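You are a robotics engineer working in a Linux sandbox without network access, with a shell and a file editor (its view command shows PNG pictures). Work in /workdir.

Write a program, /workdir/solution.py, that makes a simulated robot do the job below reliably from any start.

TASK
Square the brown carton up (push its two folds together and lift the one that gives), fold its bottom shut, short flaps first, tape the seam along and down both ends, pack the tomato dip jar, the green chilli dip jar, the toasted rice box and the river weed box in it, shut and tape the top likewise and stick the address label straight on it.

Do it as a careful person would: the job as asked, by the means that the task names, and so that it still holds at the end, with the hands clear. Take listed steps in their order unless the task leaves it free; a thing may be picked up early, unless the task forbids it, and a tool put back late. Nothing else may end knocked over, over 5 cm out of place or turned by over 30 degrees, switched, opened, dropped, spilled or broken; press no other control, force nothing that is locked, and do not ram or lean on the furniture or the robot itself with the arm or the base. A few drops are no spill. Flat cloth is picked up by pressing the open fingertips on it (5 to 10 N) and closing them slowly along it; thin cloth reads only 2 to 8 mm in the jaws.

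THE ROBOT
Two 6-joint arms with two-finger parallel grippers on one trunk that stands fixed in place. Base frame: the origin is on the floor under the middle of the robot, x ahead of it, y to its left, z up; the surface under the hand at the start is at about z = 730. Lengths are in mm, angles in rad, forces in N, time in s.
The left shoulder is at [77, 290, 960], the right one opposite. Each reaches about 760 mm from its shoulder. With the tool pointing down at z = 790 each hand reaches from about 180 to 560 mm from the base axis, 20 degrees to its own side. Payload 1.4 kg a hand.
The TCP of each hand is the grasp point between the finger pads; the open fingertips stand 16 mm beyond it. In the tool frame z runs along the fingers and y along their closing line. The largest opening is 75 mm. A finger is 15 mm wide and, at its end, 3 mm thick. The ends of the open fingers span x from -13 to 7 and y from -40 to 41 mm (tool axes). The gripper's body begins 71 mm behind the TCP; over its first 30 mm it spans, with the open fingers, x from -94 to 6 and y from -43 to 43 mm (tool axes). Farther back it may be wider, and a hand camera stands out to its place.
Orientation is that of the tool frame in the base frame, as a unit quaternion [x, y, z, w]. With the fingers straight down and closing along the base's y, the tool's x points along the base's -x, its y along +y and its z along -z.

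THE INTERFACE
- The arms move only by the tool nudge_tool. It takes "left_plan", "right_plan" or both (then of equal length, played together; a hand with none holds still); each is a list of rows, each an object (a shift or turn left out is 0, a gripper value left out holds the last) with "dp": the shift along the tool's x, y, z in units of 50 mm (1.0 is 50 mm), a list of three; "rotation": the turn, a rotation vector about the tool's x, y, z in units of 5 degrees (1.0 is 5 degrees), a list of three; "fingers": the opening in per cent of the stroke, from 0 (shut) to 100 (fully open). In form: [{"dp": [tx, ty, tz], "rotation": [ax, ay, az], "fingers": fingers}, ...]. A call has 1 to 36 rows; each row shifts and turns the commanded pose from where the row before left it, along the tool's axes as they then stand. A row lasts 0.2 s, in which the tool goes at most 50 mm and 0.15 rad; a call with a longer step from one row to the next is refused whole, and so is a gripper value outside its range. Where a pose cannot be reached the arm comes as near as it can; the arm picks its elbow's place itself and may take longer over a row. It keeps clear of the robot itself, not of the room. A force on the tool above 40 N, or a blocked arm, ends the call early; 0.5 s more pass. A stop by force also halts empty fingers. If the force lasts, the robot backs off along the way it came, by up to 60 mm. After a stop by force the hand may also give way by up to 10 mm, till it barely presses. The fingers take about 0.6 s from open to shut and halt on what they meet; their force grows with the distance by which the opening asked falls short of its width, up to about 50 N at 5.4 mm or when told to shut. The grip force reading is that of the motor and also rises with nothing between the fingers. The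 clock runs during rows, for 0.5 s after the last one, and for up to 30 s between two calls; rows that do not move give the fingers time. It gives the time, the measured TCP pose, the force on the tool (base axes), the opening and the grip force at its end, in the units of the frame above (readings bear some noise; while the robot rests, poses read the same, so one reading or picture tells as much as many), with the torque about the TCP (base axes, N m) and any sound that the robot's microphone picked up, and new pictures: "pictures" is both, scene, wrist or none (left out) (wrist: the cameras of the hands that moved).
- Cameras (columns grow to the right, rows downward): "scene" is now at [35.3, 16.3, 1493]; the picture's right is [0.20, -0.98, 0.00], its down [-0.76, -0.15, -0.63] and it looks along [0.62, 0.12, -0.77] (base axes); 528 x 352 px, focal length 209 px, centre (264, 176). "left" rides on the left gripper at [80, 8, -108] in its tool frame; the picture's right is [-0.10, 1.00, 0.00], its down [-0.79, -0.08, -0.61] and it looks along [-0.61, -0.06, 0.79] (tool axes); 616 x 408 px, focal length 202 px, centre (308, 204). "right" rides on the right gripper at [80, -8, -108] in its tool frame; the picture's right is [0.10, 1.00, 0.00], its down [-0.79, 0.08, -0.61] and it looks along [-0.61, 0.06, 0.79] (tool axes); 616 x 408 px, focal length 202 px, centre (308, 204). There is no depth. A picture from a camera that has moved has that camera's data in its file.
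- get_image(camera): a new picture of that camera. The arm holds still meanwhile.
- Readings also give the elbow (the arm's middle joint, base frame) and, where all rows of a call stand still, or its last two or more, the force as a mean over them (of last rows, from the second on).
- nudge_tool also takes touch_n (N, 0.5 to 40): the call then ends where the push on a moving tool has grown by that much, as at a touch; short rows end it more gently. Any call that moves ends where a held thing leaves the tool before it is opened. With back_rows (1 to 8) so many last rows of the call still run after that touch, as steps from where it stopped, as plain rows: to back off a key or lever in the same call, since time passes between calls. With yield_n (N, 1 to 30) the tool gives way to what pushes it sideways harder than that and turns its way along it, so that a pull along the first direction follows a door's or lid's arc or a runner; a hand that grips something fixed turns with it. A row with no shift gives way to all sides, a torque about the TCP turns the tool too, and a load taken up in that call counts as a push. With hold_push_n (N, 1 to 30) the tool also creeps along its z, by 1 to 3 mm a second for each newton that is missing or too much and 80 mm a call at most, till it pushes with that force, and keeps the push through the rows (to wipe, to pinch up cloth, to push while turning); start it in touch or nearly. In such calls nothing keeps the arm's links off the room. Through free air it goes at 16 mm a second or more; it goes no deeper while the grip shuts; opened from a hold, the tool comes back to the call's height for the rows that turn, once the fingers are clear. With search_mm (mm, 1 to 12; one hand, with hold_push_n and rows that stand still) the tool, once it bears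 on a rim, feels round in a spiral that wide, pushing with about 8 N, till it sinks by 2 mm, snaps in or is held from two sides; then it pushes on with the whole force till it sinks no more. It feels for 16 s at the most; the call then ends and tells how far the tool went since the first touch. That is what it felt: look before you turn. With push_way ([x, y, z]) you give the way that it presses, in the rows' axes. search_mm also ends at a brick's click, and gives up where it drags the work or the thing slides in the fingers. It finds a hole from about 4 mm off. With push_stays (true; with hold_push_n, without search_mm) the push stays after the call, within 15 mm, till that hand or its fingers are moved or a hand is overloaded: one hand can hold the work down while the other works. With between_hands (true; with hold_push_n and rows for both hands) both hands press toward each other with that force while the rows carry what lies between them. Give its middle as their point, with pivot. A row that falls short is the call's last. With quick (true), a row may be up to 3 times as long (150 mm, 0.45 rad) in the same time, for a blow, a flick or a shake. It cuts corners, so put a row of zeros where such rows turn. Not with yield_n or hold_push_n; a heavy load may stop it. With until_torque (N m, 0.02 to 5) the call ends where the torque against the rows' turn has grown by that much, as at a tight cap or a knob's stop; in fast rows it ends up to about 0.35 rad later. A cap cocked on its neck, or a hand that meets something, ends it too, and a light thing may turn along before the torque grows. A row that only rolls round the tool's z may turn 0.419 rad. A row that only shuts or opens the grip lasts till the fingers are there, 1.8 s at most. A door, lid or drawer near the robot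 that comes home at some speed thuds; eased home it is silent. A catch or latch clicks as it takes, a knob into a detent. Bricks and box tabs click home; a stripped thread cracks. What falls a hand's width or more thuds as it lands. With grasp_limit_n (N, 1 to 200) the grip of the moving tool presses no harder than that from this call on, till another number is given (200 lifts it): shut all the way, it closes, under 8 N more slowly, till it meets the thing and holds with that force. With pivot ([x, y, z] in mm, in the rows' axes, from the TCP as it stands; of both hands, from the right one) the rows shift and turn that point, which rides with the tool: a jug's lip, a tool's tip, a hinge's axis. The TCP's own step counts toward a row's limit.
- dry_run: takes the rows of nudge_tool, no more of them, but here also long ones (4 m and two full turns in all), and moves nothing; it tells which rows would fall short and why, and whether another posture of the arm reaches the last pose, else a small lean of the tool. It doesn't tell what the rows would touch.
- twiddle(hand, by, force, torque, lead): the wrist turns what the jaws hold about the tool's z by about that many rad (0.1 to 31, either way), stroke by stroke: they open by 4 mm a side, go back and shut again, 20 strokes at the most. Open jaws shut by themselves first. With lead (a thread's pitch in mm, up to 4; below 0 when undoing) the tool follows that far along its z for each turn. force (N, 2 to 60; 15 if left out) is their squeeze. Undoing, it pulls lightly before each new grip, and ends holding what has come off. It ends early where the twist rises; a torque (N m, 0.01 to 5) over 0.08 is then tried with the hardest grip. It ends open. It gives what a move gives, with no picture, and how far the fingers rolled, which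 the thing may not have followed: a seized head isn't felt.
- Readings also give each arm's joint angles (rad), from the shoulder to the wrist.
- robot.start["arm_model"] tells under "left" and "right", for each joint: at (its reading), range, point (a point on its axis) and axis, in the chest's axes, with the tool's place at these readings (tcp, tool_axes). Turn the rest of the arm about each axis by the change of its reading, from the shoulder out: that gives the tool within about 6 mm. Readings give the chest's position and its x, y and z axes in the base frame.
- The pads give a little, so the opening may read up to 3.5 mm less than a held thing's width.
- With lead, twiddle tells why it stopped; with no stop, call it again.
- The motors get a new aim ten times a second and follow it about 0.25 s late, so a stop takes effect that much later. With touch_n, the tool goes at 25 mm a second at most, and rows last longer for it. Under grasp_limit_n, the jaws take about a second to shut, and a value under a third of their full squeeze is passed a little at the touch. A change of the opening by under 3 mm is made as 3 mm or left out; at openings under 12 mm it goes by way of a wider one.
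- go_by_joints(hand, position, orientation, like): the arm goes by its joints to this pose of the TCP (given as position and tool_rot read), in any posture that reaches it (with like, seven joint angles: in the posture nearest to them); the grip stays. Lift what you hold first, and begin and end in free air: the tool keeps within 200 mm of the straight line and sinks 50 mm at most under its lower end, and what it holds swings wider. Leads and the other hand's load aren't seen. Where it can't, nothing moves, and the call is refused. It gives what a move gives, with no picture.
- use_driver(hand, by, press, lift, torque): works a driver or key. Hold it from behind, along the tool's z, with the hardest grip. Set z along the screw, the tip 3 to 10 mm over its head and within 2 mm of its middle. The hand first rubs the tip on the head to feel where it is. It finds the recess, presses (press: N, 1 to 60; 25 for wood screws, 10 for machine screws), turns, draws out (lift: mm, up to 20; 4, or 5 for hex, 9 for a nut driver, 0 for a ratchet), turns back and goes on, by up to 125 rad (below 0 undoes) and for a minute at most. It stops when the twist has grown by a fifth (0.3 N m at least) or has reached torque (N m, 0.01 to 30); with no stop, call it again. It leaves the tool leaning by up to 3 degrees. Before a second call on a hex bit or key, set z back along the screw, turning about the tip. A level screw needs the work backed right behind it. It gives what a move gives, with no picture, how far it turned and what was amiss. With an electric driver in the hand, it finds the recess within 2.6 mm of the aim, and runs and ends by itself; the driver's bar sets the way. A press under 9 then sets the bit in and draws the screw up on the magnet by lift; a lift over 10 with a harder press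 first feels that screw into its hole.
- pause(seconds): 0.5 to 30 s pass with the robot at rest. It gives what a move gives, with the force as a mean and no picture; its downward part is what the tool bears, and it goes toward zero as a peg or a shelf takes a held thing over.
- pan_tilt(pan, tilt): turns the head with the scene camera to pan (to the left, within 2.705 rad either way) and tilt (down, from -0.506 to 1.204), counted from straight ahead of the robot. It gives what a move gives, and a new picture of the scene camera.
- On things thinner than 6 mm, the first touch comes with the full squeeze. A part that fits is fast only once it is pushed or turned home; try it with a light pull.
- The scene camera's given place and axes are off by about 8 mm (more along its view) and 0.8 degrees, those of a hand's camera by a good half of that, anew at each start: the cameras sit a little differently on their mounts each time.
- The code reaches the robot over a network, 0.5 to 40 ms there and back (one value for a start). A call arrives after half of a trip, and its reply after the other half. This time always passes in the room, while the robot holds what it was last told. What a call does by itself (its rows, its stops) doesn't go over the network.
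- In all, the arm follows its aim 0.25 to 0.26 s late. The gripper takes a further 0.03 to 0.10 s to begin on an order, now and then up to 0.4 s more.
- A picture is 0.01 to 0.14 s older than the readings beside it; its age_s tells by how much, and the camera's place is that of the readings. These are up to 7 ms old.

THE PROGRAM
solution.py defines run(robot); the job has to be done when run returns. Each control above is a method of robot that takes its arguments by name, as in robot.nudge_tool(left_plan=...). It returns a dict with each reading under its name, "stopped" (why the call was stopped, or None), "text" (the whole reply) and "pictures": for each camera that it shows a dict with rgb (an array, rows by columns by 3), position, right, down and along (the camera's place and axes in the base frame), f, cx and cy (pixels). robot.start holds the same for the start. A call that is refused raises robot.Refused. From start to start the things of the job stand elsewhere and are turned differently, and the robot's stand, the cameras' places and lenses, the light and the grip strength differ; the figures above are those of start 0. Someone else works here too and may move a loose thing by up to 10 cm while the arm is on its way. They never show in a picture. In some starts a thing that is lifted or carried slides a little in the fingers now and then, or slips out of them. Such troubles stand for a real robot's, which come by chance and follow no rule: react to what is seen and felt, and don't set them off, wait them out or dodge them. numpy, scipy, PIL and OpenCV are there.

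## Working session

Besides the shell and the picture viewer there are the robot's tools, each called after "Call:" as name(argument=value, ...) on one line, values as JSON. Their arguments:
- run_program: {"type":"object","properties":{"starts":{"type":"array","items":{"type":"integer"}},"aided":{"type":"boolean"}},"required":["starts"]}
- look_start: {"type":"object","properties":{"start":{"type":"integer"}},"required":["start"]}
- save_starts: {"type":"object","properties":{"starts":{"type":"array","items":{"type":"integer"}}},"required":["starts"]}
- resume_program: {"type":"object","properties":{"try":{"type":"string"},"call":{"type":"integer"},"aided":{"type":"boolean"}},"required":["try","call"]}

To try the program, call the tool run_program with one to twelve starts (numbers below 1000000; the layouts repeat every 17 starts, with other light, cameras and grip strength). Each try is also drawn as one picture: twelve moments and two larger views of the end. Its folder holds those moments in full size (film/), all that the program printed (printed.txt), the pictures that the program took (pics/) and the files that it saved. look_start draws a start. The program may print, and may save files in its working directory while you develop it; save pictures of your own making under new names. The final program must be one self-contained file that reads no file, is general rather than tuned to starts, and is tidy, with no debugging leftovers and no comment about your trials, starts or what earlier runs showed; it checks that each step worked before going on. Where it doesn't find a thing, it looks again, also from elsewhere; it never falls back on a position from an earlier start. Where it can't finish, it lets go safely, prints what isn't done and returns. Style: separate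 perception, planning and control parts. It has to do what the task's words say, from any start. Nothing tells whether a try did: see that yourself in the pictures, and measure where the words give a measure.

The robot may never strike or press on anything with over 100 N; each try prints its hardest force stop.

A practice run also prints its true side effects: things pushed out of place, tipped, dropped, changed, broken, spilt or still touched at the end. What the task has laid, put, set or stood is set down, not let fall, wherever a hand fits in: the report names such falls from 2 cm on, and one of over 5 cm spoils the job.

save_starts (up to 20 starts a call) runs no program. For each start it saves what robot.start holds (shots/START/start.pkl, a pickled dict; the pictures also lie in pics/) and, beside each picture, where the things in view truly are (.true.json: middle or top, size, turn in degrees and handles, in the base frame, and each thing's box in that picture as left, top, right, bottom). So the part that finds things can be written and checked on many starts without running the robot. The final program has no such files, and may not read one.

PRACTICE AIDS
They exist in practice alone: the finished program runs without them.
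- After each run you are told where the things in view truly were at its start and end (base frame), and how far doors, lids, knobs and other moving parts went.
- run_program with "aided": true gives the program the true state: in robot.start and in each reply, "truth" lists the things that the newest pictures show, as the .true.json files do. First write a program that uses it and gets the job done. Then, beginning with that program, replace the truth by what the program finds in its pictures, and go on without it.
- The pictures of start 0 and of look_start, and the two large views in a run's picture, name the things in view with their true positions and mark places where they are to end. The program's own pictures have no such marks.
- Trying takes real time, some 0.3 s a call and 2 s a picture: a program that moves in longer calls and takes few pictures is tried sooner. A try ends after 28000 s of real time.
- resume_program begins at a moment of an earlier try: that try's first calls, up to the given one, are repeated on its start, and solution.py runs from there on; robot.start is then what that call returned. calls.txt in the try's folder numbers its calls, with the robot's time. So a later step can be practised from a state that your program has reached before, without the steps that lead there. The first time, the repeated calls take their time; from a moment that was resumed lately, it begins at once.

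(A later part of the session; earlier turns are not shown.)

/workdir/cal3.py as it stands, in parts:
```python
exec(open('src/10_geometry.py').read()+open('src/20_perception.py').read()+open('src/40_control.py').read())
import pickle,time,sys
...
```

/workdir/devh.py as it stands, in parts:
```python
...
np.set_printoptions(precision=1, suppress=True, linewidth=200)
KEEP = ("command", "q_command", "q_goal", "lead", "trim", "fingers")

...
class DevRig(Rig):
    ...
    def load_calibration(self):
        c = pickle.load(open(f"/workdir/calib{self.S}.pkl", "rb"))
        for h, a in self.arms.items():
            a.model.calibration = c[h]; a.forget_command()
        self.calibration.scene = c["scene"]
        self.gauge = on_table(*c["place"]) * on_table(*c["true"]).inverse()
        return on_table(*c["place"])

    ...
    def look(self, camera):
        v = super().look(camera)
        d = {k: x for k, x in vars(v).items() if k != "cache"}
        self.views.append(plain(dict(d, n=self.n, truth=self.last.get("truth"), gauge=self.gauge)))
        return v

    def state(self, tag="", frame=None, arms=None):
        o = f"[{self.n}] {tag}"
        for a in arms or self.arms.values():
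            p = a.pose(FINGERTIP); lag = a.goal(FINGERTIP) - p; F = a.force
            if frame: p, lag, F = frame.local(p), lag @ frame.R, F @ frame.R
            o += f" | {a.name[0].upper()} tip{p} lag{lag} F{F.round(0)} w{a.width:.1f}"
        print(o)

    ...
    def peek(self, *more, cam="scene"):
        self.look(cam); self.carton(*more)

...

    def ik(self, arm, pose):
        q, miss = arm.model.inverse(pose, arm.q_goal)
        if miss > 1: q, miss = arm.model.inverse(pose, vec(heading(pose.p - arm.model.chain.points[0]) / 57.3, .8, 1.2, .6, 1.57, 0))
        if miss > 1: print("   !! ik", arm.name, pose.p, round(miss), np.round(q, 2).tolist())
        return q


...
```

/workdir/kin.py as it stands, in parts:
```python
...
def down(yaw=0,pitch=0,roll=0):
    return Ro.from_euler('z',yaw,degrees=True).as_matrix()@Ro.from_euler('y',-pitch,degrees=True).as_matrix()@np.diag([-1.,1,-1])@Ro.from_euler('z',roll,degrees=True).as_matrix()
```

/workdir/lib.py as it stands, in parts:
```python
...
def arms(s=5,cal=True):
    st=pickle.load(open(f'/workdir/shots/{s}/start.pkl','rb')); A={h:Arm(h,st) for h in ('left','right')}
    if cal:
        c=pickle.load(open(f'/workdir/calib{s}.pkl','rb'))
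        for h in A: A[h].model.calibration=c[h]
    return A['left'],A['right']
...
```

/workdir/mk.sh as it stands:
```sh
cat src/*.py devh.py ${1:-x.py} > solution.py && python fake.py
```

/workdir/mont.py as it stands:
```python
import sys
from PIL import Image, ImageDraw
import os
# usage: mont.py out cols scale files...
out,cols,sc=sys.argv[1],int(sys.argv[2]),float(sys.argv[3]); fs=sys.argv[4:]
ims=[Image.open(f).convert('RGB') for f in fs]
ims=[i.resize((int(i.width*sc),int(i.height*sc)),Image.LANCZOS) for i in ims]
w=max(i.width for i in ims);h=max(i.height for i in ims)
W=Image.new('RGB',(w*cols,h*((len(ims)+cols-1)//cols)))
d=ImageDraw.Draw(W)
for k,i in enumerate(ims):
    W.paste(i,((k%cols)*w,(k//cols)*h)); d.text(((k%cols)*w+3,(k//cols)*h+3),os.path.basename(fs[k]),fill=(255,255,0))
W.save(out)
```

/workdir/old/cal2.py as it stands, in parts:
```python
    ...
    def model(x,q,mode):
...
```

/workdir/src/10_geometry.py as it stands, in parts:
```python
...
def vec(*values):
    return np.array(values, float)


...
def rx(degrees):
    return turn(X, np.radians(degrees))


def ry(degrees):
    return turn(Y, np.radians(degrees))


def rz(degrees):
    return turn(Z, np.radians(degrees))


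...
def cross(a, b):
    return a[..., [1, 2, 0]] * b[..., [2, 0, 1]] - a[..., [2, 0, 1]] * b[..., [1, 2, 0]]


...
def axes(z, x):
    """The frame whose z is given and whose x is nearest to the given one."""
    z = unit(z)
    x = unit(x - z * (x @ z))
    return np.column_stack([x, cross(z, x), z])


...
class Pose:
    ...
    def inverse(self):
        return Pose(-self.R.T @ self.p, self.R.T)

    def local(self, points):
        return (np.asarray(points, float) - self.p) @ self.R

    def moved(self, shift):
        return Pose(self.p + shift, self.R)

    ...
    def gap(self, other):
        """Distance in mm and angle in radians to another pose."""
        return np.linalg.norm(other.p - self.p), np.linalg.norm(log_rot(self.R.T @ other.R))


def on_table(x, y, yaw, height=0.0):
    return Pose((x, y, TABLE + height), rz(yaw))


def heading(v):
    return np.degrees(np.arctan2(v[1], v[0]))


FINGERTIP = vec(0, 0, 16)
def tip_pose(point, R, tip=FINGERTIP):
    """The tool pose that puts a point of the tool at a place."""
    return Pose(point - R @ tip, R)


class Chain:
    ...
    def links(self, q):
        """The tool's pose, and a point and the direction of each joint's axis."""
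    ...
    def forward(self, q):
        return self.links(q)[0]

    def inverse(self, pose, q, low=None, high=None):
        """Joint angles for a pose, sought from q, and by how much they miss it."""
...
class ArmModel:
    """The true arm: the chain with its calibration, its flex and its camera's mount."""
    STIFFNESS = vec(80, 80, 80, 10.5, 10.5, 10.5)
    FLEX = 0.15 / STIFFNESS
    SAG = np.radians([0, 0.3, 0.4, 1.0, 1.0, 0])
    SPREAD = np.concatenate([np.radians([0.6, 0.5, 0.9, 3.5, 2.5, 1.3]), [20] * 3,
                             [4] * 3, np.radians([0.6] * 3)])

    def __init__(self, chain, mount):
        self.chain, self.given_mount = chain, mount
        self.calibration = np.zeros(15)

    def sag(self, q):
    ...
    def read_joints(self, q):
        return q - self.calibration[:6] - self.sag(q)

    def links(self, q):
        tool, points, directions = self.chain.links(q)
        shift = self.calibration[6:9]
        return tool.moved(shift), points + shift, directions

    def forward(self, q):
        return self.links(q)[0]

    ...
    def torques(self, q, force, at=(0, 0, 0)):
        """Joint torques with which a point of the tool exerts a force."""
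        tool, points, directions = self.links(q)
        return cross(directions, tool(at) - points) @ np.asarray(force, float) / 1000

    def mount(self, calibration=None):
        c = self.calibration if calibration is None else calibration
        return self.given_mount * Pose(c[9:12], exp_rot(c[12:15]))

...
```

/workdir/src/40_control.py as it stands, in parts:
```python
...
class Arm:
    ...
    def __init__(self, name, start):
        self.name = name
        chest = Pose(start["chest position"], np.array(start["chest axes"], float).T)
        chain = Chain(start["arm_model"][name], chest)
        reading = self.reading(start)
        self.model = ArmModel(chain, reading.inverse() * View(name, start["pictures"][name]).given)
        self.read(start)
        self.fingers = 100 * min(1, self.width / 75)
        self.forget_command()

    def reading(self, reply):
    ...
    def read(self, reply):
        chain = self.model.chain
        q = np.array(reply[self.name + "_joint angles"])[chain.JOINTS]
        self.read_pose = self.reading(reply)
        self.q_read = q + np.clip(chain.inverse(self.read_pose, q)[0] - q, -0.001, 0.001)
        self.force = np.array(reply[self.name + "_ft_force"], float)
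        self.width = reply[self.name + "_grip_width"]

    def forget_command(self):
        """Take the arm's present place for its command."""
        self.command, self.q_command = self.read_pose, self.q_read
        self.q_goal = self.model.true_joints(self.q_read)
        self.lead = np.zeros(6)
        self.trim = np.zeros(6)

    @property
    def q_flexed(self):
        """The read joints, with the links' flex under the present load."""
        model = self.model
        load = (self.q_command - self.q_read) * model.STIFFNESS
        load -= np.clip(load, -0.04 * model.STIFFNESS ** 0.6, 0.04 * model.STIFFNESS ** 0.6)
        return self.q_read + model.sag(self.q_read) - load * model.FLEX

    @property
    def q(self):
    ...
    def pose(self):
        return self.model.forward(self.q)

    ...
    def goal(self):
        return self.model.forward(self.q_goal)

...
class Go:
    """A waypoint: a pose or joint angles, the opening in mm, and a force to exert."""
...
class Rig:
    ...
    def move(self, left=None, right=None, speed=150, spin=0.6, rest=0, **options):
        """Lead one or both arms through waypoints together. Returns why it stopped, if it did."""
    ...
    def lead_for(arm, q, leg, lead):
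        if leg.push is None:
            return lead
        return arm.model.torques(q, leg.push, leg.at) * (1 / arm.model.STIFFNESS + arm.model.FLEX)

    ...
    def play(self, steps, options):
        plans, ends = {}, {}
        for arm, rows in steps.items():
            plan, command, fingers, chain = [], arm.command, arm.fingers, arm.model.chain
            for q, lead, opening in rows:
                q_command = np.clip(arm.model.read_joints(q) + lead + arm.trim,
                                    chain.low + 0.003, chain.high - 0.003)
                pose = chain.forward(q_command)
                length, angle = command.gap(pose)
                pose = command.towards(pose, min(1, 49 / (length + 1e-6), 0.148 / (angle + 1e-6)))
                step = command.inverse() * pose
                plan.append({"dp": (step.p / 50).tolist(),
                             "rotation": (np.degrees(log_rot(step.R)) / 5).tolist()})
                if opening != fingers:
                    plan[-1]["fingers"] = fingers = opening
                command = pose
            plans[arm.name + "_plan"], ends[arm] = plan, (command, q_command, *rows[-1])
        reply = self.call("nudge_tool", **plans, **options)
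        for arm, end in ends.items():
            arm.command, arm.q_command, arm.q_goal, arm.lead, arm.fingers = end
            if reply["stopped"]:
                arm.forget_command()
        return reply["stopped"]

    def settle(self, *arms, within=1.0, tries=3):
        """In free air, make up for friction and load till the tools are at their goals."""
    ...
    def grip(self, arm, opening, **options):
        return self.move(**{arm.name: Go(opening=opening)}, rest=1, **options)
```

View /workdir/pics/a.png

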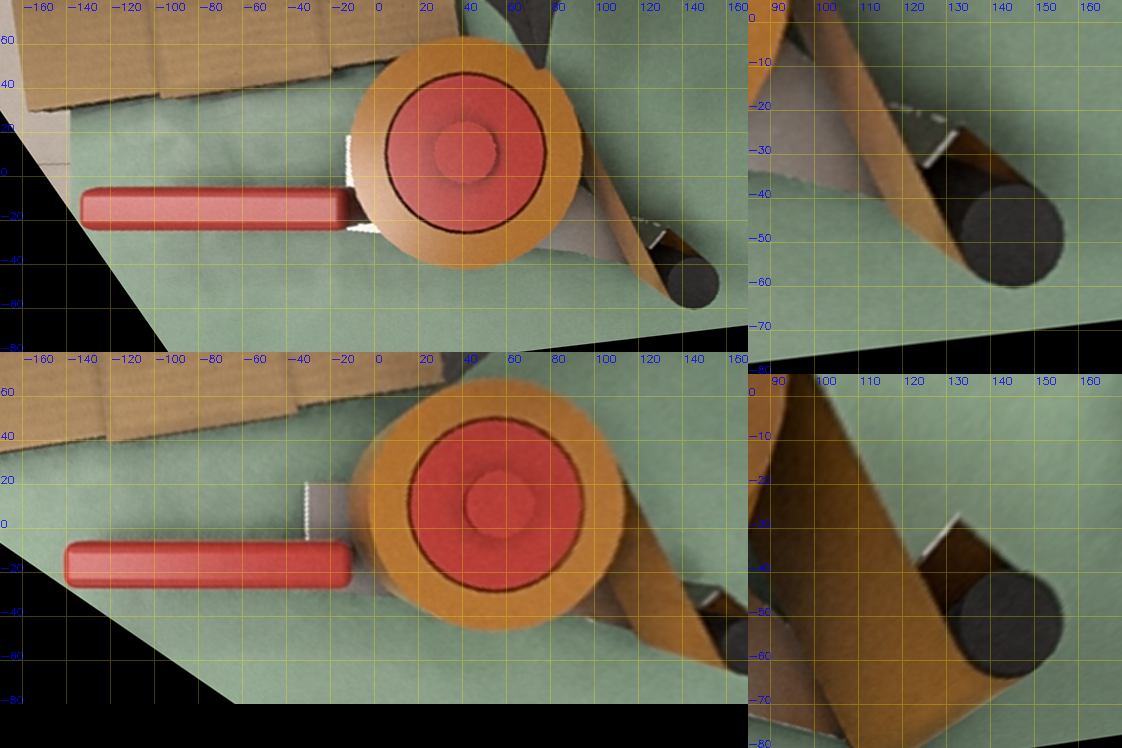

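```bash
cd /workdir
python - <<'EOF'
exec(open('lib.py').read())
L,R=arms()
def grasp(gam,x=-45): return Pose((x,-16,29),down(0,gam))
def gun_at(p,head,tilt,side=0):  # roller centre at p; seam heading; tilt forward from vertical
    Rm=rz(head)@rx(side)@ry(-tilt)@np.column_stack([-Z,X,-Y]); return Pose(p-Rm@vec(142,-50,29),Rm)
def best(P):
    o=[]
    for q0 in (vec(0,.8,1.2,.6,.7,-1.5),vec(0,.8,1.2,.6,2.4,1.5),vec(0,.8,1.2,.6,.7,1.5),vec(0,.8,1.2,.6,2.4,-1.5)):
        q,m=R.model.inverse(P,q0,margin=0); o.append((m if m>1 else -np.minimum(q-R.model.chain.low,R.model.chain.high-q).min(),q))
    return min(o,key=lambda t:t[0])
for gam in (0,30,50):
 for z in (750,840,915):
  for x,y,head in ((400,-170,0),(580,-170,0),(400,-170,20),(580,-100,20),(400,-250,-15),(580,-300,-15)):
    print(gam,z,x,y,head,' '.join('%5.2f'%-m if m<0 else '    -' for m in [best(gun_at(vec(x,y,z),head,t)*grasp(gam))[0] for t in (-10,0,15,30,45,60,80)]))
EOF
```

```text
0 750 400 -170 0     -     -     -     -     -  0.01  0.13
0 750 580 -170 0     -     -     -     -     -     -     -
0 750 400 -170 20     -     -     -     -     -     -     -
0 750 580 -100 20     -     -     -     -     -     -     -
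0 750 400 -250 -15     -     -     -     -     -  0.10  0.15
0 750 580 -300 -15     -     -     -     -     -     -     -
0 840 400 -170 0     -     -     -     -     -     -     -
0 840 580 -170 0     -     -     -     -     -     -     -
0 840 400 -170 20     -     -     -     -     -     -     -
0 840 580 -100 20     -     -     -     -     -     -     -
0 840 400 -250 -15     -     -     -     -     -     -  0.05
0 840 580 -300 -15     -     -     -     -     -     -     -
0 915 400 -170 0     -     -     -     -     -     -     -
0 915 580 -170 0     -     -     -     -     -     -     -
0 915 400 -170 20     -     -     -     -     -     -     -
0 915 580 -100 20     -     -     -     -     -     -     -
0 915 400 -250 -15     -     -     -     -     -     -     -
0 915 580 -300 -15     -     -     -     -     -     -     -
30 750 400 -170 0  0.36  0.50  0.47  0.44  0.21     -     -
30 750 580 -170 0     -     -  0.48  0.45  0.43  0.41     -
30 750 400 -170 20     -  0.00  0.25  0.42  0.39  0.33  0.33
30 750 580 -100 20     -     -     -  0.40  0.33  0.23  0.09
30 750 400 -250 -15  0.42  0.50  0.47  0.43  0.12     -     -
30 750 580 -300 -15     -     -  0.47  0.45  0.43  0.40     -
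30 840 400 -170 0  0.06  0.27  0.47  0.44  0.38  0.10     -
30 840 580 -170 0     -     -  0.31  0.45  0.43  0.41  0.13
30 840 400 -170 20     -     -     -  0.09  0.16  0.15  0.09
30 840 580 -100 20     -     -     -  0.07  0.33  0.23  0.09
30 840 400 -250 -15  0.11  0.30  0.47  0.43  0.36  0.07     -
30 840 580 -300 -15     -     -  0.37  0.45  0.43  0.40  0.08
30 915 400 -170 0     -     -  0.27  0.44  0.38  0.31     -
30 915 580 -170 0     -     -     -  0.45  0.43  0.41  0.38
30 915 400 -170 20     -     -     -     -     -     -     -
30 915 580 -100 20     -     -     -     -  0.30  0.23  0.09
30 915 400 -250 -15     -  0.01  0.26  0.43  0.38  0.29     -
30 915 580 -300 -15     -     -  0.02  0.45  0.43  0.40  0.37
50 750 400 -170 0  0.30  0.51  0.52  0.46  0.08     -  0.00
50 750 580 -170 0     -     -  0.50  0.51  0.51  0.42     -
50 750 400 -170 20     -  0.19  0.52  0.69  0.49  0.30  0.18
50 750 580 -100 20     -     -  0.04  0.73  0.64  0.54     -
50 750 400 -250 -15  0.36  0.51  0.51  0.38  0.02     -  0.10
50 750 580 -300 -15     -     -  0.51  0.51  0.51  0.34     -
50 840 400 -170 0     -  0.21  0.52  0.52  0.39  0.05     -
50 840 580 -170 0     -     -  0.28  0.51  0.51  0.50     -
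50 840 400 -170 20     -     -  0.18  0.42  0.54  0.36  0.18
50 840 580 -100 20     -     -     -  0.47  0.64  0.54  0.33
50 840 400 -250 -15  0.02  0.24  0.51  0.52  0.35  0.05     -
50 840 580 -300 -15     -     -  0.35  0.51  0.51  0.44     -
50 915 400 -170 0     -     -  0.24  0.52  0.53  0.35     -
50 915 580 -170 0     -     -     -  0.51  0.51  0.50  0.24
50 915 400 -170 20     -     -     -  0.13  0.30  0.34  0.07
50 915 580 -100 20     -     -     -  0.11  0.64  0.54  0.42
50 915 400 -250 -15     -     -  0.24  0.50  0.52  0.27     -
50 915 580 -300 -15     -     -     -  0.51  0.51  0.50  0.17
```

```bash
cd /workdir && python - <<'EOF'
import re
s=open('src/40_control.py').read()
s=s.replace("""        self.fingers = 100 * min(1, self.width / 75)
""","""        self.fingers = 100 * min(1, self.width / 75)
        self.load = (0.0, np.zeros(3))
""")
s=s.replace("""    @property
    def q_flexed(self):""","""    def carrying(self, q):
        \"\"\"How far the joints must lead to bear what the hand holds.\"\"\"
        weight, at = self.load
        return self.model.torques(q, weight * Z, at) * self.model.GIVE if weight else 0

    @property
    def q_flexed(self):""")
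s=s.replace("""        self.lead = np.zeros(6)
        self.trim = np.zeros(6)
""","""        self.lead = np.zeros(6)
        self.trim = np.zeros(6)
""")
s=s.replace("leg.at) * (1 / arm.model.STIFFNESS + arm.model.FLEX)","leg.at) * arm.model.GIVE")
s=s.replace("read_joints(q) + lead + arm.trim,","read_joints(q) + lead + arm.carrying(q) + arm.trim,")
open('src/40_control.py','w').write(s)
s=open('src/10_geometry.py').read()
s=s.replace("    SAG = np","    GIVE = 1 / STIFFNESS + FLEX\n    SAG = np")
open('src/10_geometry.py','w').write(s)
s=open('devh.py').read()
s=s.replace('"trim", "fingers")','"trim", "fingers", "load")')
s=s.replace('''    def ik(self, arm, pose):
''','''    def wrench(self, a, at=(0, 0, 0)):
        tool, points, directions = a.model.links(a.q)
        J = np.hstack([cross(directions, tool(at) - points) / 1000, directions])
        return np.linalg.solve(J, (a.q_command - a.q_read) * a.model.STIFFNESS)

    def spy(self, arm, target, offset, low=830):
        best = None
        for a in range(0, 360, 15):
            P = Pose(target + offset, axes(-vec(*offset), rz(a) @ vec(1, .01, .02)) @ rx(-22)) * arm.model.mount().inverse()
            h = min(P(FINGERTIP)[2], P((-94, 0, -60))[2] - 15)
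            if h < low: continue
            q, m = arm.model.inverse(P, vec(heading(P.p - arm.model.chain.points[0]) / -57.3, .8, 1.2, .6, 1.57, 0), margin=.05)
            c = np.abs(q - arm.q_goal).max()
            if m < 1 and (best is None or c < best[0]): best = (c, q)
        if best is None: return print("!! no view", offset)
        self.move(**{arm.name: Go(best[1])}, speed=250, spin=.7); return self.look(arm.name)

    def ik(self, arm, pose):
''')
open('devh.py','w').write(s)
EOF
cat > x.py <<'EOF'
GRASP=Pose((-48,-16,27),down(0,30)); ROLLER=vec(142,-50,29)
def gun_at(p,head,tilt,side=0):
    Rm=rz(head)@rx(side)@ry(-tilt)@np.column_stack([-Z,X,-Y]); return Pose(p-Rm@ROLLER,Rm)
def main(b):
    C=b.load_calibration(); L,R=b.left,b.right
    G=b.gauge*on_table(566,-437,-1); P=G*GRASP
    b.move(right=[Go(b.ik(R,P.moved(Z*100)),55),P.moved(Z*40)]); b.settle(R); b.move(right=P); b.settle(R); b.state('at',G,[R]); b.look('right')
    b.grip(R,0); b.state('grip',G,[R]); b.look('right')
    b.move(right=P.moved(Z*120),speed=60); b.state('lift',G,[R]); print(np.round(b.wrench(R),2).tolist()); b.peek('gun'); b.look('right')
    b.move(right=P.moved(Z*150),speed=60);b.move(right=P.moved(Z*120),speed=60); b.state('lift',G,[R]); print(np.round(b.wrench(R),2).tolist())
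    b.mem.update(C=C,G=G)
EOF
./mk.sh
```

```text
ok
calls 10
```

Call:
run_program(starts=[5], aided=true)

```text
start 5: the program ran to its end; ended at 16 s after 16 calls; force stops 0; side effects: ct gun is still touched; picture: runs/021_start5/film.png
truly, at the start (base frame, mm): brown carton middle [442.0, -131.0, 732.0], turned -83.0 degrees; tomato dip jar middle [474.0, 133.0, 763.0], turned -75.0 degrees; brown carton inside top [400.0, -136.0, 808.0], turned -83.0 degrees; green chilli dip jar middle [381.0, 132.0, 763.0], turned -157.0 degrees; toasted rice box middle [627.0, 25.0, 750.0], turned 73.0 degrees; river weed box middle [582.0, 121.0, 747.0], turned -123.0 degrees; address label middle [736.0, 132.0, 805.0], turned -97.0 degrees; brown carton left bottom flap middle [356.0, -112.0, 738.0], turned to 0.0 degrees (shut 90.0, open 0.0); brown carton front bottom flap middle [356.0, -142.0, 732.0], turned to 0.0 degrees (shut 90.0, open 0.0); brown carton left wall middle [438.0, -101.0, 738.0], turned to 2.0 degrees (shut 90.0, open 0.0); brown carton back bottom flap middle [376.0, -291.0, 741.0], turned to 0.0 degrees (shut 90.0, open 0.0); black die middle [516.0, 440.0, 742.0], turned -90.0 degrees; brass die middle [516.0, 360.0, 742.0], turned -90.0 degrees; brown carton back wall middle [461.0, -280.0, 741.0], turned to 178.0 degrees (shut 90.0, open 0.0); brown carton left top flap middle [520.0, -91.0, 738.0], turned to 0.0 degrees (shut 90.0, open 0.0); brown carton front top flap middle [528.0, -120.0, 732.0], turned to 0.0 degrees (shut 90.0, open 0.0)
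truly, at the end (base frame, mm): brown carton middle [442.0, -131.0, 732.0], turned -83.0 degrees; tomato dip jar middle [474.0, 133.0, 763.0], turned -75.0 degrees; brown carton inside top [400.0, -136.0, 808.0], turned -83.0 degrees; green chilli dip jar middle [381.0, 132.0, 763.0], turned -157.0 degrees; toasted rice box middle [627.0, 25.0, 750.0], turned 73.0 degrees; river weed box middle [582.0, 121.0, 747.0], turned -123.0 degrees; address label middle [736.0, 132.0, 805.0], turned -97.0 degrees; red tape gun middle [549.0, -431.0, 856.0], turned -2.0 degrees; brown carton back wall middle [461.0, -280.0, 741.0], turned to 178.0 degrees (shut 90.0, open 0.0); brown carton back top flap middle [547.0, -269.0, 741.0], turned to 0.0 degrees (shut 90.0, open 0.0); brown carton back bottom flap middle [376.0, -291.0, 741.0], turned to 0.0 degrees (shut 90.0, open 0.0); black die middle [516.0, 440.0, 742.0], turned -90.0 degrees; brass die middle [516.0, 360.0, 742.0], turned -90.0 degrees; brown carton front top flap middle [528.0, -120.0, 732.0], turned to 0.0 degrees (shut 90.0, open 0.0); brown carton front bottom flap middle [356.0, -142.0, 732.0], turned to 0.0 degrees (shut 90.0, open 0.0); brown carton left wall middle [438.0, -101.0, 738.0], turned to 2.0 degrees (shut 90.0, open 0.0)
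truly, parts that move: brown carton left bottom flap turns from 90 (shut) to 0 (open) degrees: 0 at the start, 0 to 0 on the way, 0 at the end; brown carton front bottom flap turns from 90 (shut) to 0 (open) degrees: 0 at the start, 0 to 0 on the way, 0 at the end; brown carton left wall turns from 90 (shut) to 0 (open) degrees: 2 at the start, 2 to 2 on the way, 2 at the end; brown carton back bottom flap turns from 90 (shut) to 0 (open) degrees: 0 at the start, 0 to 0 on the way, 0 at the end; brown carton back wall turns from 90 (shut) to 0 (open) degrees: 178 at the start, 178 to 178 on the way, 178 at the end; brown carton left top flap turns from 90 (shut) to 0 (open) degrees: 0 at the start, 0 to 0 on the way, 0 at the end; brown carton front top flap turns from 90 (shut) to 0 (open) degrees: 0 at the start, 0 to 0 on the way, 0 at the end; brown carton back top flap turns from 90 (shut) to 0 (open) degrees: 0 at the start, 0 to 0 on the way, 0 at the end
[8] at | R tip[-41.1 -15.2  11.8] lag[ 1.1 -0.8  1.4] F[-1. -0. -0.] w55.0
[10] grip | R tip[-41.3 -16.1  11.9] lag[1.3 0.1 1.2] F[-0.  1. -0.] w21.8
[12] lift | R tip[-63.2  -8.6 104. ] lag[23.2 -7.4 29.2] F[-0.  1. -5.] w21.8
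[-0.46, 0.23, 5.55, -0.05, -0.31, -0.03]
   C[ 437. -133.  732.] yaw-83.0 tilt0 Bb=0 Bt=0 Bw=178 Rb=-0 Rt=-0 Rw=2 
   red tape gun:{'centre': [547.0, -430.0, 847.0], 'size': [307.0, 125.0, 58.0], 'yaw': -2.0, 'tilt': 6, 'foot_top_z': [802.0, 893.0], 'handles': [[453.0, -445.0, 857.0]]} 
[16] lift | R tip[-61.1 -10.8 112.3] lag[21.1 -5.2 20.8] F[ 0.  0. -4.] w21.8
[-2.81, 1.91, 1.88, -0.44, -1.2, -0.15]
calls 16
```

```bash
cd /workdir && cat > last.sh <<'EOF'
#!/bin/sh
# last.sh n cols scale [pattern]: montage of the last n pictures of the newest run
d=${D:-$(ls -d runs/*/ | tail -1)}; python mont.py pics/a.png $2 $3 $(ls $d/pics/*$4.png | grep -v /000_ | tail -$1)
EOF
chmod +x last.sh; ./last.sh 4 2 .85
```

```text
(no output)
```

View /workdir/pics/a.png

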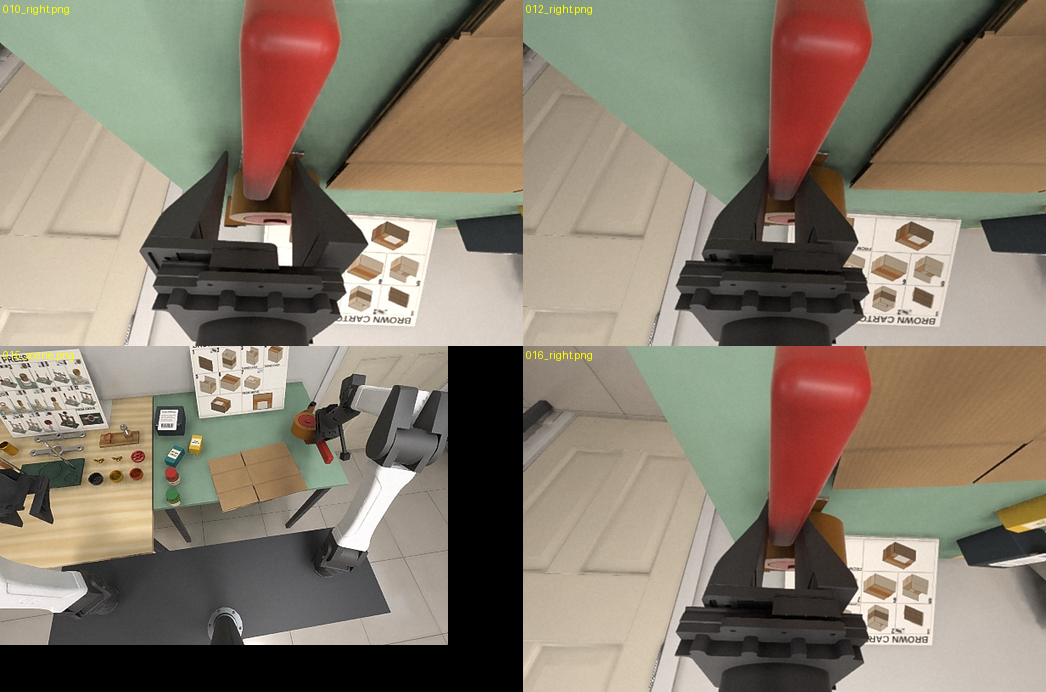

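```bash
cd /workdir && cat > x.py <<'EOF'
RESUME=('021_start5',16)
GRASP=Pose((-48,-16,27),down(0,30)); ROLLER=vec(142,-50,29)
def gun_at(p,head,tilt,side=0):
    Rm=rz(head)@rx(side)@ry(-tilt)@np.column_stack([-Z,X,-Y]); return Pose(p-Rm@ROLLER,Rm)
def main(b):
    L,R=b.left,b.right; C=b.mem['C']; rol=GRASP.local(ROLLER)
    R.load=(4.3,GRASP.local((30,-5,25))); R.trim*=0
    def st(tag): print(f'[{b.n}]',tag,'roller',R.pose(rol),'lag',R.goal(rol)-R.pose(rol),'F',R.force,'W',b.wrench(R,rol)[:3],'w',R.width,'| L',L.lag)
    b.move(right=R.goal.moved(Z*100)); st('up')
    at=lambda x,z,t=30: gun_at(vec(x,-250,z),0,t)*GRASP
    q=R.model.inverse(at(540,820),vec(0,.8,1.2,.6,2.4,1.5))[0]; print(q, R.model.forward(q).gap(at(540,820)))
    PL=tip_pose(C((20,0,12)),down(-30,25))
    b.move(right=Go(q),left=Go(b.ik(L,PL.moved(Z*80)),0)); st('over'); b.settle(R); st('over'); b.peek('gun')
    b.move(left=PL.moved(Z*-2),right=at(540,765),speed=80); b.move(left=Go(push=-10*Z)); st('near')
    for z in (755,748,740): b.move(right=at(540,z),speed=40); st(z)
    b.peek('gun','tape')
    for x in (520,490,460,430): b.move(right=at(x,740),speed=40); st(x)
    b.peek('gun','tape'); b.look('left')
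EOF
./mk.sh
```

```text
Traceback (most recent call last):
  File "solution.py", line 807, in run
    try: main(b)
         ~~~~^^^
  File "solution.py", line 827, in main
    b.move(left=PL.moved(Z*-2),right=at(540,765),speed=80); b.move(left=Go(push=-10*Z)); st('near')
    ~~~~~~^^^^^^^^^^^^^^^^^^^^^^^^^^^^^^^^^^^^^^^^^^^^^^^^
  File "solution.py", line 596, in move
    steps[arm] += self.interpolate(arm, steps[arm][-1], leg, count)
                  ~~~~~~~~~~~~~~~~^^^^^^^^^^^^^^^^^^^^^^^^^^^^^^^^^
  File "solution.py", line 630, in interpolate
    raise Trouble(f"the {arm.name} hand cannot reach a place")
Trouble: the left hand cannot reach a place
calls 21

   !! ik left [ 433.9 -150.   836.5] 1 [0.88, 1.35, 0.23, 1.14, 1.72, 0.33]
calls 21
```

Call:
resume_program(try="021_start5", call=16, aided=true)

```text
start 5: the program ran to its end; ended at 26 s after 6 calls; force stops 0; side effects: ct gun is still touched; picture: runs/022_start5/film.png
truly, at the start (base frame, mm): brown carton middle [442.0, -131.0, 732.0], turned -83.0 degrees; tomato dip jar middle [474.0, 133.0, 763.0], turned -75.0 degrees; brown carton inside top [400.0, -136.0, 808.0], turned -83.0 degrees; green chilli dip jar middle [381.0, 132.0, 763.0], turned -157.0 degrees; toasted rice box middle [627.0, 25.0, 750.0], turned 73.0 degrees; river weed box middle [582.0, 121.0, 747.0], turned -123.0 degrees; address label middle [736.0, 132.0, 805.0], turned -97.0 degrees; brown carton left bottom flap middle [356.0, -112.0, 738.0], turned to 0.0 degrees (shut 90.0, open 0.0); brown carton front bottom flap middle [356.0, -142.0, 732.0], turned to 0.0 degrees (shut 90.0, open 0.0); brown carton left wall middle [438.0, -101.0, 738.0], turned to 2.0 degrees (shut 90.0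, open 0.0); brown carton back bottom flap middle [376.0, -291.0, 741.0], turned to 0.0 degrees (shut 90.0, open 0.0); black die middle [516.0, 440.0, 742.0], turned -90.0 degrees; brass die middle [516.0, 360.0, 742.0], turned -90.0 degrees; brown carton back wall middle [461.0, -280.0, 741.0], turned to 178.0 degrees (shut 90.0, open 0.0); brown carton left top flap middle [520.0, -91.0, 738.0], turned to 0.0 degrees (shut 90.0, open 0.0); brown carton front top flap middle [528.0, -120.0, 732.0], turned to 0.0 degrees (shut 90.0, open 0.0)
truly, at the end (base frame, mm): brown carton middle [442.0, -131.0, 732.0], turned -83.0 degrees; tomato dip jar middle [474.0, 133.0, 763.0], turned -75.0 degrees; brown carton inside top [400.0, -136.0, 808.0], turned -83.0 degrees; green chilli dip jar middle [381.0, 132.0, 763.0], turned -157.0 degrees; toasted rice box middle [627.0, 25.0, 750.0], turned 73.0 degrees; river weed box middle [582.0, 121.0, 747.0], turned -123.0 degrees; address label middle [736.0, 132.0, 805.0], turned -97.0 degrees; red tape gun middle [519.0, -248.0, 969.0], turned 0.0 degrees; brown carton left wall middle [438.0, -101.0, 738.0], turned to 2.0 degrees (shut 90.0, open 0.0); brown carton left bottom flap middle [356.0, -112.0, 738.0], turned to 0.0 degrees (shut 90.0, open 0.0); brown carton front bottom flap middle [356.0, -142.0, 732.0], turned to 0.0 degrees (shut 90.0, open 0.0); brown carton left top flap middle [520.0, -91.0, 738.0], turned to 0.0 degrees (shut 90.0, open 0.0); brown carton front top flap middle [528.0, -120.0, 732.0], turned to 0.0 degrees (shut 90.0, open 0.0); brown carton back wall middle [461.0, -280.0, 741.0], turned to 178.0 degrees (shut 90.0, open 0.0); brown carton back bottom flap middle [376.0, -291.0, 741.0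], turned to 0.0 degrees (shut 90.0, open 0.0); brown carton back top flap middle [547.0, -269.0, 741.0], turned to 0.0 degrees (shut 90.0, open 0.0)
truly, parts that move: brown carton left bottom flap turns from 90 (shut) to 0 (open) degrees: 0 at the start, 0 to 0 on the way, 0 at the end; brown carton front bottom flap turns from 90 (shut) to 0 (open) degrees: 0 at the start, 0 to 0 on the way, 0 at the end; brown carton left wall turns from 90 (shut) to 0 (open) degrees: 2 at the start, 2 to 2 on the way, 2 at the end; brown carton back bottom flap turns from 90 (shut) to 0 (open) degrees: 0 at the start, 0 to 0 on the way, 0 at the end; brown carton back wall turns from 90 (shut) to 0 (open) degrees: 178 at the start, 178 to 178 on the way, 178 at the end; brown carton left top flap turns from 90 (shut) to 0 (open) degrees: 0 at the start, 0 to 0 on the way, 0 at the end; brown carton front top flap turns from 90 (shut) to 0 (open) degrees: 0 at the start, 0 to 0 on the way, 0 at the end; brown carton back top flap turns from 90 (shut) to 0 (open) degrees: 0 at the start, 0 to 0 on the way, 0 at the end
[17] up roller [ 704.5 -492.1  976.3] lag [-0.6  1.4  2.7] F [ 1.8  0.3 -5.5] W [ 9.7 -3.6 11.6] w 21.8 | L [-0.1  0.1  0. ]
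[-0.3  0.5  1.6  1.1  0.4  1. ] (np.float64(6.458240056173175e-05), np.float64(5.936726509644438e-07))
   !! ik left [ 433.9 -150.   836.5] 1 [0.88, 1.35, 0.23, 1.14, 1.72, 0.33]
[18] over roller [ 538.9 -252.4  821.5] lag [ 1.1  2.4 -1.5] F [-1.2  0.  -5.1] W [-0.8  2.   2.6] w 21.8 | L [ 0.4 -1.8 -2.4]
[21] over roller [ 540.4 -250.2  818.6] lag [-0.4  0.2  1.4] F [ 0.7 -0.9 -4.4] W [-6.5  8.   1.4] w 21.8 | L [-0.5 -0.5 -2.2]
   C[ 437. -133.  732.] yaw-83.0 tilt0 Bb=0 Bt=0 Bw=178 Fb=0 Ft=0 Lb=0 Lt=0 Lw=2 
   red tape gun:{'centre': [519.0, -248.0, 969.0], 'size': [307.0, 125.0, 58.0], 'yaw': 0.0, 'tilt': 90, 'foot_top_z': [804.0, 1133.0], 'handles': [[457.0, -248.0, 1041.0]]} 
Traceback (most recent call last):
  File "solution.py", line 807, in run
    try: main(b)
         ~~~~^^^
  File "solution.py", line 827, in main
    b.move(left=PL.moved(Z*-2),right=at(540,765),speed=80); b.move(left=Go(push=-10*Z)); st('near')
    ~~~~~~^^^^^^^^^^^^^^^^^^^^^^^^^^^^^^^^^^^^^^^^^^^^^^^^
  File "solution.py", line 596, in move
    steps[arm] += self.interpolate(arm, steps[arm][-1], leg, count)
                  ~~~~~~~~~~~~~~~~^^^^^^^^^^^^^^^^^^^^^^^^^^^^^^^^^
  File "solution.py", line 630, in interpolate
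    raise Trouble(f"the {arm.name} hand cannot reach a place")
<run_path>.Trouble: the left hand cannot reach a place
calls 22
```

```bash
cd /workdir && ./last.sh 4 2 1
```

```text
(no output)
```

View /workdir/pics/a.png

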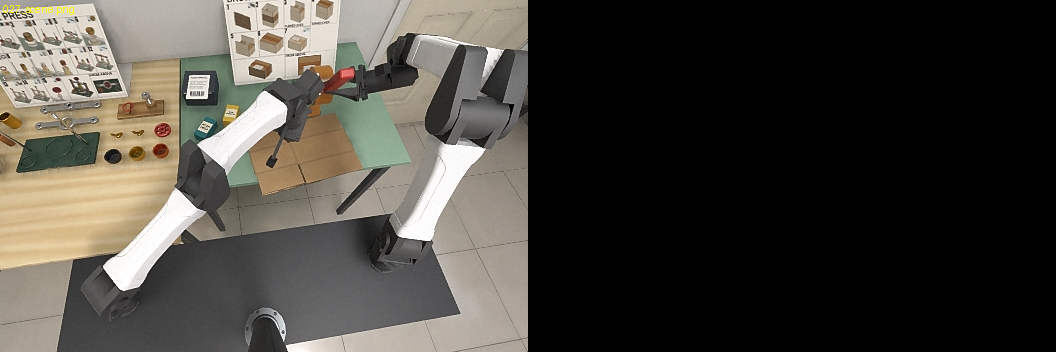

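```bash
cd /workdir && python - <<'EOF'
s=open('x.py').read()
s=s.replace("('021_start5',16)","('022_start5',22)")
a=s.index("    R.load="); e=s.index("    def st(")
s=s[:a]+s[e:]
s=s.replace("    b.move(right=R.goal.moved(Z*100)); st('up')\n","")
a=s.index("    q=R.model"); e=s.index("    b.move(left=PL.moved(Z*-2)")
s=s[:a]+"    PL=tip_pose(C((10,0,12)),down(-50,35)); b.move(left=Go(b.ik(L,PL.moved(Z*50))))\n"+s[e:]
s=s.replace(",'W',b.wrench(R,rol)[:3]","")
open('x.py','w').write(s)
EOF
./mk.sh
```

```text
ok
calls 35
```

Call:
resume_program(try="022_start5", call=22, aided=true)

```text
start 5: the program ran to its end; ended at 38 s after 13 calls; force stops 0; side effects: carton left is still touched; ct gun is still touched; picture: runs/023_start5/film.png
truly, at the start (base frame, mm): brown carton middle [442.0, -131.0, 732.0], turned -83.0 degrees; tomato dip jar middle [474.0, 133.0, 763.0], turned -75.0 degrees; brown carton inside top [400.0, -136.0, 808.0], turned -83.0 degrees; green chilli dip jar middle [381.0, 132.0, 763.0], turned -157.0 degrees; toasted rice box middle [627.0, 25.0, 750.0], turned 73.0 degrees; river weed box middle [582.0, 121.0, 747.0], turned -123.0 degrees; address label middle [736.0, 132.0, 805.0], turned -97.0 degrees; brown carton left bottom flap middle [356.0, -112.0, 738.0], turned to 0.0 degrees (shut 90.0, open 0.0); brown carton front bottom flap middle [356.0, -142.0, 732.0], turned to 0.0 degrees (shut 90.0, open 0.0); brown carton left wall middle [438.0, -101.0, 738.0], turned to 2.0 degrees (shut 90.0, open 0.0); brown carton back bottom flap middle [376.0, -291.0, 741.0], turned to 0.0 degrees (shut 90.0, open 0.0); black die middle [516.0, 440.0, 742.0], turned -90.0 degrees; brass die middle [516.0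, 360.0, 742.0], turned -90.0 degrees; brown carton back wall middle [461.0, -280.0, 741.0], turned to 178.0 degrees (shut 90.0, open 0.0); brown carton left top flap middle [520.0, -91.0, 738.0], turned to 0.0 degrees (shut 90.0, open 0.0); brown carton front top flap middle [528.0, -120.0, 732.0], turned to 0.0 degrees (shut 90.0, open 0.0)
truly, at the end (base frame, mm): brown carton middle [442.0, -131.0, 732.0], turned -83.0 degrees; tomato dip jar middle [474.0, 133.0, 763.0], turned -75.0 degrees; brown carton inside top [400.0, -136.0, 808.0], turned -83.0 degrees; green chilli dip jar middle [381.0, 132.0, 763.0], turned -157.0 degrees; toasted rice box middle [627.0, 25.0, 750.0], turned 73.0 degrees; river weed box middle [582.0, 121.0, 747.0], turned -123.0 degrees; address label middle [736.0, 132.0, 805.0], turned -97.0 degrees; brown carton left wall middle [438.0, -101.0, 738.0], turned to 2.0 degrees (shut 90.0, open 0.0); red tape gun middle [415.0, -244.0, 900.0], turned 2.0 degrees; brown carton front bottom flap middle [356.0, -142.0, 732.0], turned to 0.0 degrees (shut 90.0, open 0.0); brown carton left bottom flap middle [356.0, -112.0, 738.0], turned to 0.0 degrees (shut 90.0, open 0.0); brown carton front top flap middle [528.0, -120.0, 732.0], turned to 0.0 degrees (shut 90.0, open 0.0); brown carton left top flap middle [520.0, -91.0, 738.0], turned to 0.0 degrees (shut 90.0, open 0.0); brown carton back wall middle [461.0, -280.0, 741.0], turned to 178.0 degrees (shut 90.0, open 0.0); brown carton back bottom flap middle [376.0, -291.0, 741.0], turned to 0.0 degrees (shut 90.0, open 0.0); brown carton back top flap middle [547.0, -269.0, 740.0], turned to 0.5 degrees (shut 90.0, open 0.0)
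truly, parts that move: brown carton left bottom flap turns from 90 (shut) to 0 (open) degrees: 0 at the start, 0 to 0 on the way, 0 at the end; brown carton front bottom flap turns from 90 (shut) to 0 (open) degrees: 0 at the start, 0 to 0 on the way, 0 at the end; brown carton left wall turns from 90 (shut) to 0 (open) degrees: 2 at the start, 2 to 2 on the way, 2 at the end; brown carton back bottom flap turns from 90 (shut) to 0 (open) degrees: 0 at the start, 0 to 0 on the way, 0 at the end; brown carton back wall turns from 90 (shut) to 0 (open) degrees: 178 at the start, 178 to 178 on the way, 178 at the end; brown carton left top flap turns from 90 (shut) to 0 (open) degrees: 0 at the start, 0 to 0 on the way, 0 at the end; brown carton front top flap turns from 90 (shut) to 0 (open) degrees: 0 at the start, 0 to 0 on the way, 0 at the end; brown carton back top flap turns from 90 (shut) to 0 (open) degrees: 0 at the start, 0 to 0.5 on the way, 0.5 at the end
[25] near roller [ 541.6 -250.4  768.2] lag [-1.6  0.4 -3.2] F [-0.6 -0.1 -4.1] w 21.8 | L [-5.1  5.5 -8.9]
[26] 755 roller [ 541.6 -249.8  757.6] lag [-1.6 -0.2 -2.6] F [-0.9  0.6 -4.2] w 21.8 | L [-4.7  5.7 -8.9]
[27] 748 roller [ 541.7 -250.2  751.5] lag [-1.7  0.2 -3.5] F [-0.3 -0.2 -3.7] w 21.8 | L [-4.7  5.7 -8.9]
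[28] 740 roller [ 549.1 -250.7  751.6] lag [ -9.1   0.7 -11.6] F [ 0.3  0.1 -2.6] w 21.8 | L [-4.7  5.7 -8.9]
   C[ 437. -133.  732.] yaw-83.0 tilt0 Bb=0 Bt=0 Bw=178 Fb=0 Ft=0 Lb=0 Lt=0 Lw=2 
   red tape gun:{'centre': [522.0, -248.0, 901.0], 'size': [307.0, 125.0, 58.0], 'yaw': 0.0, 'tilt': 90, 'foot_top_z': [738.0, 1064.0], 'handles': [[458.0, -248.0, 971.0]]} 
[30] 520 roller [ 534.2 -243.9  752.5] lag [-14.2  -6.1 -12.5] F [ 0.   0.9 -1.9] w 21.8 | L [-4.7  5.7 -8.9]
[31] 490 roller [ 505.8 -243.2  753.8] lag [-15.8  -6.8 -13.8] F [ 1.2  0.6 -1.2] w 21.8 | L [-4.7  5.7 -8.9]
[32] 460 roller [ 476.1 -244.9  753.3] lag [-16.1  -5.1 -13.3] F [ 0.6  0.4 -2.4] w 21.8 | L [-4.7  5.7 -8.9]
[33] 430 roller [ 447.8 -243.9  753.9] lag [-17.8  -6.1 -13.9] F [ 1.5 -2.  -1.7] w 21.8 | L [-4.7  5.7 -8.9]
   C[ 437. -133.  732.] yaw-83.0 tilt0 Bb=0 Bt=0 Bw=178 Fb=0 Ft=0 Lb=0 Lt=0 Lw=2 
   red tape gun:{'centre': [415.0, -244.0, 900.0], 'size': [307.0, 125.0, 58.0], 'yaw': 2.0, 'tilt': 92, 'foot_top_z': [737.0, 1063.0], 'handles': [[349.0, -246.0, 968.0]]} 
calls 35
```

```bash
cd /workdir && ./last.sh 2 2 1
```

```text
(no output)
```

View /workdir/pics/a.png

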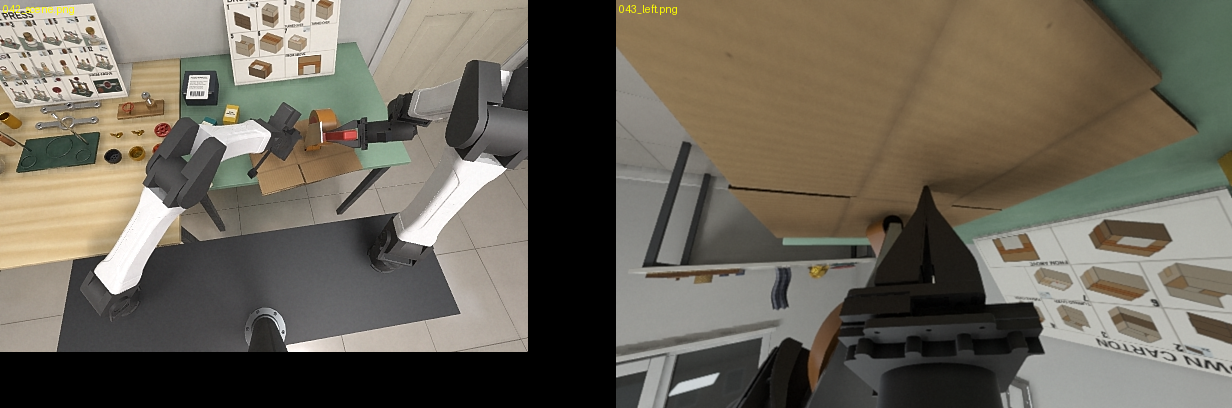

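```bash
cd /workdir && cat > x.py <<'EOF'
RESUME=('023_start5',29)
GRASP=Pose((-48,-16,27),down(0,30)); ROLLER=vec(142,-50,29)
def gun_at(p,head,tilt,side=0):
    Rm=rz(head)@rx(side)@ry(-tilt)@np.column_stack([-Z,X,-Y]); return Pose(p-Rm@ROLLER,Rm)
def main(b):
    L,R=b.left,b.right; C=b.mem['C']; rol=GRASP.local(ROLLER)
    def st(tag): print(f'[{b.n}]',tag,'roller',R.pose(rol),'lag',R.goal(rol)-R.pose(rol),'F',R.force,'w',R.width,'| L',L.lag)
    at=lambda x,z,t=30: gun_at(vec(x,-250,z),0,t)*GRASP
    b.move(right=Go(at(545,751),push=-10*Z,at=rol),speed=60); st('press'); b.peek('gun','tape')
    for x in (520,490,460,430): b.move(right=Go(at(x,751),push=-10*Z,at=rol),speed=40); st(x)
    b.peek('gun','tape')
    b.move(left=[Go(push=0*Z),L.goal.moved(vec(-30,100,100))])
    b.spy(L,vec(480,-250,760),(-30,200,130)); b.spy(L,vec(480,-250,760),(30,170,60),low=780)
EOF
./mk.sh
```

```text
ok
calls 41
```

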